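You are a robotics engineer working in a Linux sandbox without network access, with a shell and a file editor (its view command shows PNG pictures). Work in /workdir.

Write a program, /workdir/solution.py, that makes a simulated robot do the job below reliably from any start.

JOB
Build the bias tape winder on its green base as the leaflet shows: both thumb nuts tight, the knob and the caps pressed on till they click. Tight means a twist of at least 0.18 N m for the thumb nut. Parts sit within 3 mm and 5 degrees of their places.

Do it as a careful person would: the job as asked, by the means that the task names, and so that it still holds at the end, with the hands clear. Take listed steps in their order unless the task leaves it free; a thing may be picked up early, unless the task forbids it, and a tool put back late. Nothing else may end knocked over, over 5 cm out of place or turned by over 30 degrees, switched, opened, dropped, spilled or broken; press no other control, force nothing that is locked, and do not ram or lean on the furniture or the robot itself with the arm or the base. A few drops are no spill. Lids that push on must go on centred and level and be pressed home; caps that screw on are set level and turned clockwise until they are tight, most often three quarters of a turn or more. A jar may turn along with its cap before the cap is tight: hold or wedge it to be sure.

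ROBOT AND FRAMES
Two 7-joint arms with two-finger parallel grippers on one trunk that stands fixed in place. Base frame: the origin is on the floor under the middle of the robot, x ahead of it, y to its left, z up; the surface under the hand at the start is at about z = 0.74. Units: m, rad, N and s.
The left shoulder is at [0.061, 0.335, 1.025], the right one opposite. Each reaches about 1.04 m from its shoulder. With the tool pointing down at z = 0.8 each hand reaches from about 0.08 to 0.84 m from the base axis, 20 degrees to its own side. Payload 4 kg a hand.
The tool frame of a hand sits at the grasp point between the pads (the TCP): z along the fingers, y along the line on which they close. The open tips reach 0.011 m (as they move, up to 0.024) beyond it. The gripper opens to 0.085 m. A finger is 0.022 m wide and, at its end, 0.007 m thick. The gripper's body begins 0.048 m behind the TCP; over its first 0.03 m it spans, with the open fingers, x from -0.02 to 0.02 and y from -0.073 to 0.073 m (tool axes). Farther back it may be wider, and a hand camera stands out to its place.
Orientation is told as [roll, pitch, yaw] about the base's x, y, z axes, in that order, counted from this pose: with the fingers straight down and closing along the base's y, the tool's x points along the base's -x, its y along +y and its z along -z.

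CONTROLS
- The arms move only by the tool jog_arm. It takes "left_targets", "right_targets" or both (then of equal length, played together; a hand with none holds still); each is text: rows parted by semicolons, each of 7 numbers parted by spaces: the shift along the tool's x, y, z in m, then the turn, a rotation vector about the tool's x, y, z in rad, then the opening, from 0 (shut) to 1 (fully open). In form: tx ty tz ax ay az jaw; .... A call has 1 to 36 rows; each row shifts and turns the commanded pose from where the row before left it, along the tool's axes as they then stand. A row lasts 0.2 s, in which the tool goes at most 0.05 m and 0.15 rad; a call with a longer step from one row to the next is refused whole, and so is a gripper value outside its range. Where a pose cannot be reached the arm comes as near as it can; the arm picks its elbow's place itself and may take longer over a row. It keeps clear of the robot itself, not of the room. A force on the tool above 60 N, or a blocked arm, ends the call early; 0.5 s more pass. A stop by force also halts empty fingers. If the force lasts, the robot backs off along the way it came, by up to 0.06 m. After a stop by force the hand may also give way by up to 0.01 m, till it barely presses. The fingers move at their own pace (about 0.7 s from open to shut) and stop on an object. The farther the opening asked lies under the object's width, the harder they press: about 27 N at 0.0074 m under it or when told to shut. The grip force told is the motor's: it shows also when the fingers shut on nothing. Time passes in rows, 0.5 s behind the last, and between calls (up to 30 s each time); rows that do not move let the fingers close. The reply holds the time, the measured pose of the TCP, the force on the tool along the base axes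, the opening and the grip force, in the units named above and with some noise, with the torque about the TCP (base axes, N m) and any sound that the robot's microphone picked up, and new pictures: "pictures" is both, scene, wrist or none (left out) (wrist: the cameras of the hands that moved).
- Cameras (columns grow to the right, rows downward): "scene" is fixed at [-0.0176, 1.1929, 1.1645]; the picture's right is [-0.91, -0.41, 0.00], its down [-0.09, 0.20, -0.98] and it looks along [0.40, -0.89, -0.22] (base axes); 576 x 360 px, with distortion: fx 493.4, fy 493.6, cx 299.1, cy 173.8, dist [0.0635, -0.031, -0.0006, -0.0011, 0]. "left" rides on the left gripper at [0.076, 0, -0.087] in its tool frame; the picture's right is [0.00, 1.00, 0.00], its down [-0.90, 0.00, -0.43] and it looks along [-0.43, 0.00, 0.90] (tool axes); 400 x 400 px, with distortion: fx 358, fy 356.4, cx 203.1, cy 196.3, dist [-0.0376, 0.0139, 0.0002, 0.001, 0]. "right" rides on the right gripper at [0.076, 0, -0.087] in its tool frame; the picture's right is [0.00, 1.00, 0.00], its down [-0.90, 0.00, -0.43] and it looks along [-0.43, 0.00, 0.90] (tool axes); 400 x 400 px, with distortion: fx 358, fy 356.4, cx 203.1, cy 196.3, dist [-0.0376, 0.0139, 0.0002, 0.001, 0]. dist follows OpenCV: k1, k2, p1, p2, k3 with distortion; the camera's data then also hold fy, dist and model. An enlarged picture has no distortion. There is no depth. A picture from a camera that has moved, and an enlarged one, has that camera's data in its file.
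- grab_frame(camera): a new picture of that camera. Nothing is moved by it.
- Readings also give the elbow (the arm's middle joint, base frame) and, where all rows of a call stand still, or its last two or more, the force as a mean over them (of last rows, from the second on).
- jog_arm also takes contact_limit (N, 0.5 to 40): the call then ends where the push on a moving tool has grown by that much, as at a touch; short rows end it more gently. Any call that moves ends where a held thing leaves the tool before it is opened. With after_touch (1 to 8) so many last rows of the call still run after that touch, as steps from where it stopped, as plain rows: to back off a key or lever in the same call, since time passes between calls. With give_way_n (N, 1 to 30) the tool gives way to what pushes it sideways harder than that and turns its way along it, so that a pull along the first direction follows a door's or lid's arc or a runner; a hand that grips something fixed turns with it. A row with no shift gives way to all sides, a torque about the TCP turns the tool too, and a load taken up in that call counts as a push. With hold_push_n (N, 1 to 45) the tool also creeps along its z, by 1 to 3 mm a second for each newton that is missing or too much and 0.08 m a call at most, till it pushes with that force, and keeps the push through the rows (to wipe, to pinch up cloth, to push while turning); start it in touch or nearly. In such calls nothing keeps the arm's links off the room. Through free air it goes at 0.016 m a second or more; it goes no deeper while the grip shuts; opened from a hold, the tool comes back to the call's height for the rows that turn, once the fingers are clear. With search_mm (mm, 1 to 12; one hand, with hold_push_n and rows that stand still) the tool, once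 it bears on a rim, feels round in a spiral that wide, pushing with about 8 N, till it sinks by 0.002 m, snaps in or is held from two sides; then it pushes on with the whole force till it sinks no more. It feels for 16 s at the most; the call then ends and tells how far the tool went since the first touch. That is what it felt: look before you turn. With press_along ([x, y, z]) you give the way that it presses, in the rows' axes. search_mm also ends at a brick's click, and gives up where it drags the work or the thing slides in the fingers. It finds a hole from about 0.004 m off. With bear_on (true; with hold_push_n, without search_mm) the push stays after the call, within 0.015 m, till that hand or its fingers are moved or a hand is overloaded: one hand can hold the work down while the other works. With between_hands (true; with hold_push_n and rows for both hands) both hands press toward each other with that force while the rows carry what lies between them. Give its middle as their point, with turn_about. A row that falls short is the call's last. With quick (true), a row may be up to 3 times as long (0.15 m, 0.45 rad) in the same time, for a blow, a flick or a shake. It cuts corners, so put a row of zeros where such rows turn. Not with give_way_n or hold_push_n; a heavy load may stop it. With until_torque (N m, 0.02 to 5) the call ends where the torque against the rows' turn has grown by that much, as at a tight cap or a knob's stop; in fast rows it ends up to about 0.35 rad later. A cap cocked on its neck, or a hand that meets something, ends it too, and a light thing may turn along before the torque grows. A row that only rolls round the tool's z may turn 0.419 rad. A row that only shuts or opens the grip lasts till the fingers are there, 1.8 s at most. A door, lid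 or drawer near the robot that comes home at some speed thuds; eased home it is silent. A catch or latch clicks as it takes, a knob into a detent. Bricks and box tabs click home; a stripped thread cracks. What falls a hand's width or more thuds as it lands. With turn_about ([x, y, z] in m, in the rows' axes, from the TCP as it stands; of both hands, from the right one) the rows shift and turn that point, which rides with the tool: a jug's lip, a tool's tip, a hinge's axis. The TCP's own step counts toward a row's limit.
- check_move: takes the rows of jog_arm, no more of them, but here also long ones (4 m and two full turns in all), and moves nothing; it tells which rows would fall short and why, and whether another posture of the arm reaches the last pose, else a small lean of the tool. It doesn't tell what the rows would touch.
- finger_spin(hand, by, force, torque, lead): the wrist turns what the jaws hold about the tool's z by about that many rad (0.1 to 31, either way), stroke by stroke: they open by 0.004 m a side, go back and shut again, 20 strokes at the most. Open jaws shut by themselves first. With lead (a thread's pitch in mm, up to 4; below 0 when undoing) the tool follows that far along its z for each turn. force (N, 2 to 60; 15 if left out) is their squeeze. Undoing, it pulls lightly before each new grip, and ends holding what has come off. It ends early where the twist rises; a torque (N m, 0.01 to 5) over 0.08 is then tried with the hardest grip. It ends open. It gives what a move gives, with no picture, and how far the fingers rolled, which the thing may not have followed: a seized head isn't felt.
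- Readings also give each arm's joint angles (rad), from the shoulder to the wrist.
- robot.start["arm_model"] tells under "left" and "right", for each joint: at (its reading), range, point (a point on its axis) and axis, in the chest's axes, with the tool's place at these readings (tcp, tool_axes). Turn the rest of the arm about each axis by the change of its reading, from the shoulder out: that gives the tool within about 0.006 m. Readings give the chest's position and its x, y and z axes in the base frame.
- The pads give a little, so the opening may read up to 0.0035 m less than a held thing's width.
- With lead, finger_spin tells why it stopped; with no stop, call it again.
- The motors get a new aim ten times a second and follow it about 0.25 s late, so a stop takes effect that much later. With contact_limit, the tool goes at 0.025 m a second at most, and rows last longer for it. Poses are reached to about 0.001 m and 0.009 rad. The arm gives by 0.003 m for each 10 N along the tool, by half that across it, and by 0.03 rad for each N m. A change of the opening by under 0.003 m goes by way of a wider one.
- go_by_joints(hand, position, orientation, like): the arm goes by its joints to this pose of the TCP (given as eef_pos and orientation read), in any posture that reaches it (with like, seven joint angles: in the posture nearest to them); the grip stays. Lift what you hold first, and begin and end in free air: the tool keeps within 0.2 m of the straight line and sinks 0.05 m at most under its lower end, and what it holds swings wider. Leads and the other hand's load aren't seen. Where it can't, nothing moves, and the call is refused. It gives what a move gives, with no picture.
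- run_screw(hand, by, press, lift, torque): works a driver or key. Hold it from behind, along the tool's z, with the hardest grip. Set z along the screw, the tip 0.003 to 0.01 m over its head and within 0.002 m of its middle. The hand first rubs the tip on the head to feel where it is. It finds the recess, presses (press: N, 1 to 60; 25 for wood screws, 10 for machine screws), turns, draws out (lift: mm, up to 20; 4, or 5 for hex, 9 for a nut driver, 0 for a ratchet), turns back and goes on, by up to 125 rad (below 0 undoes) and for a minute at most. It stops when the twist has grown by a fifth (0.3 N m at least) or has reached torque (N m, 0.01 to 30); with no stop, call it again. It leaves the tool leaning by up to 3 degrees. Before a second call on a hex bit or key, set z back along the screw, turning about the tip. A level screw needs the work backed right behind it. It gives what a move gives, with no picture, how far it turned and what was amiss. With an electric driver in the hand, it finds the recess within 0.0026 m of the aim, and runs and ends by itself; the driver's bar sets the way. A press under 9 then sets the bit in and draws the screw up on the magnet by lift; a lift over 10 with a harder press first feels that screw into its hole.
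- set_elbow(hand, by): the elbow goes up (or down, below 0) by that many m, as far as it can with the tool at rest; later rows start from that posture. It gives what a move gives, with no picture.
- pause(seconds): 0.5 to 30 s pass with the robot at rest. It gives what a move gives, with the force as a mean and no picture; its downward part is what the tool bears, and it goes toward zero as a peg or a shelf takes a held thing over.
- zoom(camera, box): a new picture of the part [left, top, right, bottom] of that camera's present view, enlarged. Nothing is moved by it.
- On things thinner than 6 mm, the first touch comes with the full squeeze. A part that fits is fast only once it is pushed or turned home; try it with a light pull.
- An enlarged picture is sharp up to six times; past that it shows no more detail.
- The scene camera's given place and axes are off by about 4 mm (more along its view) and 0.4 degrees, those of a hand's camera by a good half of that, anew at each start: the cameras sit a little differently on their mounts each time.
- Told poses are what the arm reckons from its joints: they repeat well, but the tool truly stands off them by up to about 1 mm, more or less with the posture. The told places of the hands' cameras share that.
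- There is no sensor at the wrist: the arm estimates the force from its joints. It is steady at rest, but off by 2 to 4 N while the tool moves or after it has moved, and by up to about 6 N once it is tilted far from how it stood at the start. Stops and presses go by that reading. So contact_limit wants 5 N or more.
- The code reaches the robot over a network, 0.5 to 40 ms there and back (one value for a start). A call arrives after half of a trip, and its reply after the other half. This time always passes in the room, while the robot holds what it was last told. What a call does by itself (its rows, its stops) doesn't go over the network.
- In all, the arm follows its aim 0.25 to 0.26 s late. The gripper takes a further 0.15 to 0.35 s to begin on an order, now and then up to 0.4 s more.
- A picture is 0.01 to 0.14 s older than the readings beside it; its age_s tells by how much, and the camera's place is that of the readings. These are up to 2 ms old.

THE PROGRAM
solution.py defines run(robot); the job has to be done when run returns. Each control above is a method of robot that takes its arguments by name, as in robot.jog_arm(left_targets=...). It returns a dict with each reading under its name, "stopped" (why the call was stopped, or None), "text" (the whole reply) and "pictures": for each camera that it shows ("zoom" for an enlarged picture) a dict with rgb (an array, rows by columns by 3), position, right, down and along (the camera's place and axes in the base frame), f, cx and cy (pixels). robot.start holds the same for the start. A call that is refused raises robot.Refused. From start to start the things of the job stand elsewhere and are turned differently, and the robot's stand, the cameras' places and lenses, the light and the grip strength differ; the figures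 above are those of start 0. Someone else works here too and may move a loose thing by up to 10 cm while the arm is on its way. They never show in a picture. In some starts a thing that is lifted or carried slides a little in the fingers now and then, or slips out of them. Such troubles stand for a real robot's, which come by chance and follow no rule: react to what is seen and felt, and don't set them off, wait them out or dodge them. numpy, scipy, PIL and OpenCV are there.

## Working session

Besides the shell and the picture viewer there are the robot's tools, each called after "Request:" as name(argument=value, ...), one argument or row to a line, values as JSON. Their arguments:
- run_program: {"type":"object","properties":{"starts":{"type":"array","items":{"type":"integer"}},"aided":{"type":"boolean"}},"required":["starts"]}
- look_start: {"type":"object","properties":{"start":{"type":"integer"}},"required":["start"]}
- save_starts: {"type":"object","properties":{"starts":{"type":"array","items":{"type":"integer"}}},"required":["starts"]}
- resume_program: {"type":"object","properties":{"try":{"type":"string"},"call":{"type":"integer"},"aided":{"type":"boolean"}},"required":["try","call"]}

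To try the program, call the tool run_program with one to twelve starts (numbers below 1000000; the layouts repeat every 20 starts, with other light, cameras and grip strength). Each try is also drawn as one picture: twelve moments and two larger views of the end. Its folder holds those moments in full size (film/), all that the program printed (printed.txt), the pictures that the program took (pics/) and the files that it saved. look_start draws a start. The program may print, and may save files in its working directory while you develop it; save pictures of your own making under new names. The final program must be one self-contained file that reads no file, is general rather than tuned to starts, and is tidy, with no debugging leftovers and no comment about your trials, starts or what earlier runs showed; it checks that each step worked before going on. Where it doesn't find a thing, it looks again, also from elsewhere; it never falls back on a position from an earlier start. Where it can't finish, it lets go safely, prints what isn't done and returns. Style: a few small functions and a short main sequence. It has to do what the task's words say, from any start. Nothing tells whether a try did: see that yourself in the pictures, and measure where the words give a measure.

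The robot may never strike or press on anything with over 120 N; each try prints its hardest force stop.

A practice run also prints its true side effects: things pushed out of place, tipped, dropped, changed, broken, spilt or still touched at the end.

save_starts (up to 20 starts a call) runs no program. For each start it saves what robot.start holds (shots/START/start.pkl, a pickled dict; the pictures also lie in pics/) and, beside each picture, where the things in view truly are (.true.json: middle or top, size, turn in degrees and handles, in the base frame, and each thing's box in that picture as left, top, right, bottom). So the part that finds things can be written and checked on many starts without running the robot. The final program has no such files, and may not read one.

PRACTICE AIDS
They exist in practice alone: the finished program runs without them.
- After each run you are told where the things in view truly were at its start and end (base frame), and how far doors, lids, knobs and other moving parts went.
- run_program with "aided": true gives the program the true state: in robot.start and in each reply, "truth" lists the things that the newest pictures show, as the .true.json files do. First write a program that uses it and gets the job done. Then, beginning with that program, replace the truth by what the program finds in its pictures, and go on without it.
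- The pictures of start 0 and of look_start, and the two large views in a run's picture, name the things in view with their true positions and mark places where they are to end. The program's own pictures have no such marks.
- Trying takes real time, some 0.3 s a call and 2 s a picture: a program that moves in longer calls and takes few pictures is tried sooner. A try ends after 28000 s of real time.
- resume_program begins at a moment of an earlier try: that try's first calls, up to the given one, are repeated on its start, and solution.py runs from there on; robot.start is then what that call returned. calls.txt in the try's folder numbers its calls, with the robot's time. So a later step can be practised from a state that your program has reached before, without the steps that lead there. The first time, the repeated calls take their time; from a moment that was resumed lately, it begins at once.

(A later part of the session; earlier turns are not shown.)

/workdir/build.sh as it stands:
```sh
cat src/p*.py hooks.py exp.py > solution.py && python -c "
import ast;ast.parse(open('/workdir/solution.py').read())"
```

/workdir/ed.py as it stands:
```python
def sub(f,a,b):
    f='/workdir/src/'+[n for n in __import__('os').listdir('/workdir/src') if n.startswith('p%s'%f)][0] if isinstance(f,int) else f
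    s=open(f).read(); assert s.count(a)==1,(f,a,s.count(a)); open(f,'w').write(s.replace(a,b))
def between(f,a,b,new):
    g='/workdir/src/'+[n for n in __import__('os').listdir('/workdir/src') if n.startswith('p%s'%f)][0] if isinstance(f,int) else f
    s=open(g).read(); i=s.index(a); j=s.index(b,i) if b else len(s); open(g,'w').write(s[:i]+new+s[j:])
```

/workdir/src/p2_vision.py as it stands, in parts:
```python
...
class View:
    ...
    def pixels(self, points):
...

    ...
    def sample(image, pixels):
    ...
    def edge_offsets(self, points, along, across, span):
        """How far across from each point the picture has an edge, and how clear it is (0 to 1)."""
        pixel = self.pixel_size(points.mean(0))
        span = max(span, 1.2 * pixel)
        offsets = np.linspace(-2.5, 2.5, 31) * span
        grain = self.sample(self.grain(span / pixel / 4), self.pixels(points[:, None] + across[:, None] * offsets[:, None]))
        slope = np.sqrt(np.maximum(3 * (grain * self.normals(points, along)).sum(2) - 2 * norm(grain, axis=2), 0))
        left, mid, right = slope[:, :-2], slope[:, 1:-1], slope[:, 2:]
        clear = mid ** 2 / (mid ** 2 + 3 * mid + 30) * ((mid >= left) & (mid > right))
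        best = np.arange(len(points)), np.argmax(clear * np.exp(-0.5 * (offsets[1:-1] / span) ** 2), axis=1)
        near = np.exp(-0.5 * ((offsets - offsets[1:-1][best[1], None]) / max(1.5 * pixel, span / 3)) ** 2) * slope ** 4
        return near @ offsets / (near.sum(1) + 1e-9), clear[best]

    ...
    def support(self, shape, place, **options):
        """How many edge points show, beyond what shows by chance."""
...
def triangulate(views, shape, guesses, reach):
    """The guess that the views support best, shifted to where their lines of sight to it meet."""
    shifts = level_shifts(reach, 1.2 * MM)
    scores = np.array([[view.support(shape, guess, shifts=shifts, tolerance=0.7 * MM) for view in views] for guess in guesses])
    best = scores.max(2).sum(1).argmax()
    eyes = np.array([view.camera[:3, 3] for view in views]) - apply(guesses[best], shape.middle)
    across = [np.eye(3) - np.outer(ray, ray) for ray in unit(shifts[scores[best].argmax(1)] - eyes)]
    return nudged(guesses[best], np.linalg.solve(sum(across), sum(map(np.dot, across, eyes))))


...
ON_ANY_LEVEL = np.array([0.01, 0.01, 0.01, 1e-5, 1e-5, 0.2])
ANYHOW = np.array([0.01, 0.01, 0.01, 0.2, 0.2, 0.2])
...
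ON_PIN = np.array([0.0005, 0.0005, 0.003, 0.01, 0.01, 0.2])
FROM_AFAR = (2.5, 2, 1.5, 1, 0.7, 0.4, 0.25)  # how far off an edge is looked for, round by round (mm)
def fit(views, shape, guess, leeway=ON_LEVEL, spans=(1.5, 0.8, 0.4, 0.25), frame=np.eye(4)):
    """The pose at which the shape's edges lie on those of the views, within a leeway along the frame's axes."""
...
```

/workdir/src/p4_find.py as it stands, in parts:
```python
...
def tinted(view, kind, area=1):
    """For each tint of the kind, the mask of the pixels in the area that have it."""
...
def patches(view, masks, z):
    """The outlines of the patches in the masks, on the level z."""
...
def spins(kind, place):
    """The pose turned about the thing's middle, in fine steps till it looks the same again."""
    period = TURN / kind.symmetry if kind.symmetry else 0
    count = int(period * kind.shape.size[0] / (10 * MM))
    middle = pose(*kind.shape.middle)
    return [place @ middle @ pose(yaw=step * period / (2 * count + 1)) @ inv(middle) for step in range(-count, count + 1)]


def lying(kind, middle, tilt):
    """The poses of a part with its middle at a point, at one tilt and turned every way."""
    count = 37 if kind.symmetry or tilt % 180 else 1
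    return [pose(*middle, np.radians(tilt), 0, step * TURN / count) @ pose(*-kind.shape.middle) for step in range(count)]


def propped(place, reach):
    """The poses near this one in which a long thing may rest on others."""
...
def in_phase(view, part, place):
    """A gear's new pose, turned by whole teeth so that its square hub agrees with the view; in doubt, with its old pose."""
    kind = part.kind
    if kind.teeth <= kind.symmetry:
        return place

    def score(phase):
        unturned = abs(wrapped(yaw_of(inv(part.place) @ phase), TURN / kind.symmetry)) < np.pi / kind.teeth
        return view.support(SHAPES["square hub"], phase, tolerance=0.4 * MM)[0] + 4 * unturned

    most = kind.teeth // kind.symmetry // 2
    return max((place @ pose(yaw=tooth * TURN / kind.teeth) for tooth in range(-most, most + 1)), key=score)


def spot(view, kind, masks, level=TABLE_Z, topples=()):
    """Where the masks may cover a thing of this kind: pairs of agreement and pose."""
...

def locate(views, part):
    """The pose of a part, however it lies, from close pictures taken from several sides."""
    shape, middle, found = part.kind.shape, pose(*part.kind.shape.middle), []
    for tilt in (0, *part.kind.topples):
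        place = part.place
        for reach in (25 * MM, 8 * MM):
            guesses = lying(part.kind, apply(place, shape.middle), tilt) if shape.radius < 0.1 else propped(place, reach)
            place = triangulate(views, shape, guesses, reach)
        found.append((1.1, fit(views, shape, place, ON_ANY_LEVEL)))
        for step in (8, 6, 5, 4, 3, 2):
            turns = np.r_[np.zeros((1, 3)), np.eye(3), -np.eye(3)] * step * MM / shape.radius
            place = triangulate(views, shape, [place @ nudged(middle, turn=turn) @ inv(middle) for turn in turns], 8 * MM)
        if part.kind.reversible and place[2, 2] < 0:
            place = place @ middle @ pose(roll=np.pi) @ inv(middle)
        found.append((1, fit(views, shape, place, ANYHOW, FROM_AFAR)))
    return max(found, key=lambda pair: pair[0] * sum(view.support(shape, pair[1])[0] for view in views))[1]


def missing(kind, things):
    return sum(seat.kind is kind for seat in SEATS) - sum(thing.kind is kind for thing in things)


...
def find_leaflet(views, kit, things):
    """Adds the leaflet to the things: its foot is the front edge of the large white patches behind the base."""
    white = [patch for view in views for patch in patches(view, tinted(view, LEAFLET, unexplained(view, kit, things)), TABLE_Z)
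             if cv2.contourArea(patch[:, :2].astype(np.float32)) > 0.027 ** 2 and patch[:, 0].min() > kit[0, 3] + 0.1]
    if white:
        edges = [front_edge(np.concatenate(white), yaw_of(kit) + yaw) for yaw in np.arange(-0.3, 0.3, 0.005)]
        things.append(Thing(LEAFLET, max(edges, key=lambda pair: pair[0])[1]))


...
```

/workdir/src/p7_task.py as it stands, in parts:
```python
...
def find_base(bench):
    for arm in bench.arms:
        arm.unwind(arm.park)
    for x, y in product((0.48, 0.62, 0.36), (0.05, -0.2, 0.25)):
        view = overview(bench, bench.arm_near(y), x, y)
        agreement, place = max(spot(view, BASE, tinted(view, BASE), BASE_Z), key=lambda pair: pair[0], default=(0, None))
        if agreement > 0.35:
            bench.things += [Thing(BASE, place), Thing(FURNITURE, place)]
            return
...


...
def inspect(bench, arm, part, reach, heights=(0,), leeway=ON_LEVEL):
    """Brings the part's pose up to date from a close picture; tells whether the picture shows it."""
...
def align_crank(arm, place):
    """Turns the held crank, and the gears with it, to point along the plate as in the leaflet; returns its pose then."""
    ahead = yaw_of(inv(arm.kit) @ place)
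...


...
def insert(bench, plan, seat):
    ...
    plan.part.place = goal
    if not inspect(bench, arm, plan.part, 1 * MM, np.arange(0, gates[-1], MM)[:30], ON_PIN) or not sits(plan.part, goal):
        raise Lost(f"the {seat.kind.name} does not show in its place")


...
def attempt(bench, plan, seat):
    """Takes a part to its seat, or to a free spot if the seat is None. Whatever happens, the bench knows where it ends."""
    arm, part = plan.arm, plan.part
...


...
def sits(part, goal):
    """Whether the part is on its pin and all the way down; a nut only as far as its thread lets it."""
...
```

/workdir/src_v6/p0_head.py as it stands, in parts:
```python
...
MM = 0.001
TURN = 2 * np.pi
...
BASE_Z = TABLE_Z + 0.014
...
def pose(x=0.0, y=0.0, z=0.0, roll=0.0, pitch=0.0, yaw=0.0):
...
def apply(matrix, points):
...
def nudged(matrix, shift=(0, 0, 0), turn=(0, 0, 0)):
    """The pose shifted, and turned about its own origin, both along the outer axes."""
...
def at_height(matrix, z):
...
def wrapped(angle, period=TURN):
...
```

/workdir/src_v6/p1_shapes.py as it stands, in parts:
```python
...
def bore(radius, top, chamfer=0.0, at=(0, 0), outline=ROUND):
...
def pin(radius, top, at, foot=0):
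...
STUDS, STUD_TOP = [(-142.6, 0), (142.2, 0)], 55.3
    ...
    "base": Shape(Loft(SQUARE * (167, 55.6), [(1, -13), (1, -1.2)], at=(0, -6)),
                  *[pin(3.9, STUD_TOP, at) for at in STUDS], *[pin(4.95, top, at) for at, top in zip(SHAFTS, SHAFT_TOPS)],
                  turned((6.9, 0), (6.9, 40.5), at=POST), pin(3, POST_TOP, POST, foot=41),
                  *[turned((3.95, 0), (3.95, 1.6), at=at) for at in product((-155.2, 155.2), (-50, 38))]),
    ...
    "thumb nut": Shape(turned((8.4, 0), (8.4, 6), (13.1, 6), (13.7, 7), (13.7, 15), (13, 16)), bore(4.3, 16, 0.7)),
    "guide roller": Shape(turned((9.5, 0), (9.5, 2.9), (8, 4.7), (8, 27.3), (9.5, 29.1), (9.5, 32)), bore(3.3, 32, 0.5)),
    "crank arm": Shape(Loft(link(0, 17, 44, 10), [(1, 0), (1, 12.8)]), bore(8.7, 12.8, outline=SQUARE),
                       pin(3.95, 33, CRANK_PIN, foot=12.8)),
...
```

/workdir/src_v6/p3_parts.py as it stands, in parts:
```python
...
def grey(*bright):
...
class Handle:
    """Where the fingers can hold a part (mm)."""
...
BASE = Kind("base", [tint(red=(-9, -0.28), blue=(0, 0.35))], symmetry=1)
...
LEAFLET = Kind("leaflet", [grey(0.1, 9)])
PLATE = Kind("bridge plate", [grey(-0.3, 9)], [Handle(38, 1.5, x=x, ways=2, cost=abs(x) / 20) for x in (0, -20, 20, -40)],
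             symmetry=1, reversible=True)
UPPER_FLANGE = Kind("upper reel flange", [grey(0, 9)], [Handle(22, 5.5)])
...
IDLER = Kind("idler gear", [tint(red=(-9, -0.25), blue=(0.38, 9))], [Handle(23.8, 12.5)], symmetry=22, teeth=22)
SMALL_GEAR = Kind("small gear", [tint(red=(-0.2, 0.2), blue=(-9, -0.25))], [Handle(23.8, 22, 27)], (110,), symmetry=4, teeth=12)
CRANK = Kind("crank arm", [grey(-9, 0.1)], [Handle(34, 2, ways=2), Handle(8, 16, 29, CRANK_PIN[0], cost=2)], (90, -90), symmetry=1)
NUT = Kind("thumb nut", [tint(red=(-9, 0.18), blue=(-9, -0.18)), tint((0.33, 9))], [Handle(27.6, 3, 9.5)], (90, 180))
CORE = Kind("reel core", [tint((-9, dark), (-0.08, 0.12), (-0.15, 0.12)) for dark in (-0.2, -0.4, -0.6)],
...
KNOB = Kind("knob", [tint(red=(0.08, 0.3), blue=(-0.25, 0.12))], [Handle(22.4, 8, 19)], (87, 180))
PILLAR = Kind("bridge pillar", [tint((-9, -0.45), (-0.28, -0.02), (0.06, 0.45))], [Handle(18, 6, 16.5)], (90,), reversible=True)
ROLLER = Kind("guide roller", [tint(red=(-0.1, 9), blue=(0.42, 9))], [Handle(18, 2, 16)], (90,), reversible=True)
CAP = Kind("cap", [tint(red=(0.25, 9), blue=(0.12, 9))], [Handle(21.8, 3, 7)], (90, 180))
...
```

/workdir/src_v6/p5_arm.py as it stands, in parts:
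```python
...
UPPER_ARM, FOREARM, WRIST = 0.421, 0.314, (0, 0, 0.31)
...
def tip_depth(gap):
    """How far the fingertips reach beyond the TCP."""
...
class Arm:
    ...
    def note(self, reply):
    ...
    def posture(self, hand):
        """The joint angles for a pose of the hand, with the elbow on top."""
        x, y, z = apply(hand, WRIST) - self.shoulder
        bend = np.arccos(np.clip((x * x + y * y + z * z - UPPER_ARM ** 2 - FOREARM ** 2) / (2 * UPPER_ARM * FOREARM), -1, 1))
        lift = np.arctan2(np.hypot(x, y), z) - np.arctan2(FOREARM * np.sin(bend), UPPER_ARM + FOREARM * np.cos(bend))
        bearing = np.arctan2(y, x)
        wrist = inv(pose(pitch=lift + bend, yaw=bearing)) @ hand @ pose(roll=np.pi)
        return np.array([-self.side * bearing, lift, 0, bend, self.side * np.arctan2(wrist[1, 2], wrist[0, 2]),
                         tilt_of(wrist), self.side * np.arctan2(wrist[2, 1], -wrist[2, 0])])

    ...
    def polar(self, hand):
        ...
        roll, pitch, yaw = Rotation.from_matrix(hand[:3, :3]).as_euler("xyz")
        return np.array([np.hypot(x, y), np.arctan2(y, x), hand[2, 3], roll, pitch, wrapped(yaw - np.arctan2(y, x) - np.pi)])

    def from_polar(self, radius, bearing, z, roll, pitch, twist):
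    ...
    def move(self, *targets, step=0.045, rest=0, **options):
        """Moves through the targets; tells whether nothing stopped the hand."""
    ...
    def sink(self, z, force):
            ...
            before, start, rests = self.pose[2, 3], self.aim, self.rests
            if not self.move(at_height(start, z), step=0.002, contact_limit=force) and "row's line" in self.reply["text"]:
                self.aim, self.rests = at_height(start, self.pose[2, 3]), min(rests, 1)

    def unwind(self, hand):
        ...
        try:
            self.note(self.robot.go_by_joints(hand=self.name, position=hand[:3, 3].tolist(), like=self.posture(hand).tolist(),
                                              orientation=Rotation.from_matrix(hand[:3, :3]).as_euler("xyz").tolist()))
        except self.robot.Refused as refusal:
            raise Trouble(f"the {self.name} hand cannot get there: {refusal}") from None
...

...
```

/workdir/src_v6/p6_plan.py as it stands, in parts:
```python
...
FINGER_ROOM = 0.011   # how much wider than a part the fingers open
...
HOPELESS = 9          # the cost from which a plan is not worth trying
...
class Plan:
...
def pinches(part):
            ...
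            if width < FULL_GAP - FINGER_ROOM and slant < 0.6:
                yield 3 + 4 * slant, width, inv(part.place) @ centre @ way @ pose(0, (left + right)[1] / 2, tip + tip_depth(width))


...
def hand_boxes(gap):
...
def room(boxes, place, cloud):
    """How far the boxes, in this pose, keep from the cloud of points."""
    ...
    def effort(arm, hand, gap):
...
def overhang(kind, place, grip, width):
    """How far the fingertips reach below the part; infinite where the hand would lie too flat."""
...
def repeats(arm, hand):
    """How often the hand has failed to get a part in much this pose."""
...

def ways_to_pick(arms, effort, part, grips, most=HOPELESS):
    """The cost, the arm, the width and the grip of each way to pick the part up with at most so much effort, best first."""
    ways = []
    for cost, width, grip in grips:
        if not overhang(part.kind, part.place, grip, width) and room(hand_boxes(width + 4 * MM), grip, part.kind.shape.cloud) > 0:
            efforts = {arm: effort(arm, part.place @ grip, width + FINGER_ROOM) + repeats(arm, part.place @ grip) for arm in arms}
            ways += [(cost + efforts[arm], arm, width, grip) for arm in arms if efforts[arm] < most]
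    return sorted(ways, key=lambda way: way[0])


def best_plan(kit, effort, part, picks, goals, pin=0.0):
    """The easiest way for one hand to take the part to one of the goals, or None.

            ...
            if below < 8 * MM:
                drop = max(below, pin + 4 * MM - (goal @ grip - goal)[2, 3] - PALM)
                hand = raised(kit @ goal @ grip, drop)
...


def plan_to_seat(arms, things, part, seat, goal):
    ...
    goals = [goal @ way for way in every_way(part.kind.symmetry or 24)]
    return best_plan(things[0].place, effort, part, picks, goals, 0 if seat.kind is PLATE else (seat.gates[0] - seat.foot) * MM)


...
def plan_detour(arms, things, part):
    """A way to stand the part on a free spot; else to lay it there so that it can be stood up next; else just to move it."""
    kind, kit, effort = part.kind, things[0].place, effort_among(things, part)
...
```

```bash
cd /workdir && python - <<'E'
from ed import *
sub(1,'''for at in STUDS], *[pin(4.95''','''for at in STUDS],
                  *[pin(4.95''')
sub(1,'''(9.5, 32)), bore(3.3''','''(9.5, 32)),
                          bore(3.3''')
sub(2,'''        grain = self.sample(self.grain(span / pixel / 4), self.pixels(points[:, None] + across[:, None] * offsets[:, None]))
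''','''        probes = self.pixels(points[:, None] + across[:, None] * offsets[:, None])
        grain = self.sample(self.grain(span / pixel / 4), probes)
''')
sub(2,'''for view in views] for guess in guesses])
    best''','''for view in views]
                       for guess in guesses])
    best''')
sub(3,'''[grey(-0.3, 9)], [Handle(38, 1.5, x=x, ways=2, cost=abs(x) / 20) for x in (0, -20, 20, -40)],
             symmetry=1''','''[grey(-0.3, 9)],
             [Handle(38, 1.5, x=x, ways=2, cost=abs(x) / 20) for x in (0, -20, 20, -40)], symmetry=1''')
sub(3,'''[Handle(23.8, 22, 27)], (110,), symmetry''','''[Handle(23.8, 22, 27)], (110,),
                  symmetry''')
sub(3,'''cost=2)], (90, -90), symmetry=1)''','''cost=2)], (90, -90),
             symmetry=1)''')
sub(3,'''[Handle(18, 6, 16.5)], (90,), reversible''','''[Handle(18, 6, 16.5)], (90,),
              reversible''')
sub(4,'''    return [place @ middle @ pose(yaw=step * period / (2 * count + 1)) @ inv(middle) for step in range(-count, count + 1)]
''','''    yaws = np.arange(-count, count + 1) * period / (2 * count + 1)
    return [place @ middle @ pose(yaw=yaw) @ inv(middle) for yaw in yaws]
''')
sub(4,'''    return [pose(*middle, np.radians(tilt), 0, step * TURN / count) @ pose(*-kind.shape.middle) for step in range(count)]
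''','''    yaws = np.arange(count) * TURN / count
    return [pose(*middle, np.radians(tilt), 0, yaw) @ pose(*-kind.shape.middle) for yaw in yaws]
''')
sub(4,'''"""A gear's new pose, turned by whole teeth so that its square hub agrees with the view; in doubt, with its old pose."""''','''"""A gear's new pose, turned by whole teeth till its square hub fits the view or, in doubt, its old pose."""''')
between(4,'def locate(','def missing(','''def locate(views, part):
    """The pose of a part, however it lies, from close pictures taken from several sides."""
    kind, shape, found = part.kind, part.kind.shape, []
    middle = pose(*shape.middle)
    for tilt in (0, *kind.topples):
        place = part.place
        for reach in (25 * MM, 8 * MM):
            guesses = lying(kind, apply(place, shape.middle), tilt) if shape.radius < 0.1 else propped(place, reach)
            place = triangulate(views, shape, guesses, reach)
        found.append((1.1, fit(views, shape, place, ON_ANY_LEVEL)))
        for step in (8, 6, 5, 4, 3, 2):
            turns = np.r_[np.zeros((1, 3)), np.eye(3), -np.eye(3)] * step * MM / shape.radius
            guesses = [place @ nudged(middle, turn=turn) @ inv(middle) for turn in turns]
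            place = triangulate(views, shape, guesses, 8 * MM)
        if kind.reversible and place[2, 2] < 0:
            place = place @ middle @ pose(roll=np.pi) @ inv(middle)
        found.append((1, fit(views, shape, place, ANYHOW, FROM_AFAR)))
    return max(found, key=lambda pair: pair[0] * sum(view.support(shape, pair[1])[0] for view in views))[1]


''')
sub(4,'''    white = [patch for view in views for patch in patches(''','''    white = [patch for view in views
             for patch in patches(''')
sub(5,'''        bend = np.arccos(np.clip((x * x + y * y + z * z - UPPER_ARM ** 2 - FOREARM ** 2) / (2 * UPPER_ARM * FOREARM), -1, 1))
''','''        stretch = (x * x + y * y + z * z - UPPER_ARM ** 2 - FOREARM ** 2) / (2 * UPPER_ARM * FOREARM)
        bend = np.arccos(np.clip(stretch, -1, 1))
''')
sub(5,'''        return np.array([np.hypot(x, y), np.arctan2(y, x), hand[2, 3], roll, pitch, wrapped(yaw - np.arctan2(y, x) - np.pi)])
''','''        bearing = np.arctan2(y, x)
        return np.array([np.hypot(x, y), bearing, hand[2, 3], roll, pitch, wrapped(yaw - bearing - np.pi)])
''')
sub(5,'''            if not self.move(at_height(start, z), step=0.002, contact_limit=force) and "row's line" in self.reply["text"]:
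''','''            arrived = self.move(at_height(start, z), step=0.002, contact_limit=force)
            if not arrived and "row's line" in self.reply["text"]:
''')
between(5,'''        try:
            self.note(self.robot.go_by_joints(''','''        except self.robot.Refused as refusal''','''        angles = Rotation.from_matrix(hand[:3, :3]).as_euler("xyz")
        try:
            self.note(self.robot.go_by_joints(hand=self.name, position=hand[:3, 3].tolist(),
                                              orientation=angles.tolist(), like=self.posture(hand).tolist()))
''')
sub(6,'''                yield 3 + 4 * slant, width, inv(part.place) @ centre @ way @ pose(0, (left + right)[1] / 2, tip + tip_depth(width))
''','''                hand = centre @ way @ pose(0, (left + right)[1] / 2, tip + tip_depth(width))
                yield 3 + 4 * slant, width, inv(part.place) @ hand
''')
between(6,'def ways_to_pick(','def best_plan(','''def ways_to_pick(arms, effort, part, grips, most=HOPELESS):
    """The cost, arm, width and grip of each way to pick the part up with at most so much effort, best first."""
    kind, ways = part.kind, []
    for cost, width, grip in grips:
        if not overhang(kind, part.place, grip, width) and room(hand_boxes(width + 4 * MM), grip, kind.shape.cloud) > 0:
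            hand = part.place @ grip
            efforts = {arm: effort(arm, hand, width + FINGER_ROOM) + repeats(arm, hand) for arm in arms}
            ways += [(cost + efforts[arm], arm, width, grip) for arm in arms if efforts[arm] < most]
    return sorted(ways, key=lambda way: way[0])


''')
sub(6,'''    return best_plan(things[0].place, effort, part, picks, goals, 0 if seat.kind is PLATE else (seat.gates[0] - seat.foot) * MM)
''','''    pin_height = 0 if seat.kind is PLATE else (seat.gates[0] - seat.foot) * MM
    return best_plan(things[0].place, effort, part, picks, goals, pin_height)
''')
sub(6,'goals, pin=0.0):','goals, pin_height=0.0):')
sub(6,'max(below, pin + 4 * MM','max(below, pin_height + 4 * MM')
sub(6,'''"""A way to stand the part on a free spot; else to lay it there so that it can be stood up next; else just to move it."""''','''"""A way to stand the part on a free spot; else to lay it there, ready to be stood up; else just to move it."""''')
sub(7,'''        agreement, place = max(spot(view, BASE, tinted(view, BASE), BASE_Z), key=lambda pair: pair[0], default=(0, None))
''','''        found = spot(view, BASE, tinted(view, BASE), BASE_Z)
        agreement, place = max(found, key=lambda pair: pair[0], default=(0, None))
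''')
sub(7,'''"""Turns the held crank, and the gears with it, to point along the plate as in the leaflet; returns its pose then."""''','''"""Turns the held crank, and the gears with it, to point along the plate as in the leaflet; returns its pose."""''')
sub(7,'''    if not inspect(bench, arm, plan.part, 1 * MM, np.arange(0, gates[-1], MM)[:30], ON_PIN) or not sits(plan.part, goal):
''','''    heights = np.arange(0, gates[-1], MM)[:30]
    if not inspect(bench, arm, plan.part, 1 * MM, heights, ON_PIN) or not sits(plan.part, goal):
''')
sub(7,'''"""Takes a part to its seat, or to a free spot if the seat is None. Whatever happens, the bench knows where it ends."""''','''"""Takes a part to its seat, or to a free spot if the seat is None; finds out where it ends if a step fails."""''')
E
awk 'length>120' src/p*.py; sh build.sh; wc -l src/p*.py | tail -1
```

```text
 1626 total
```

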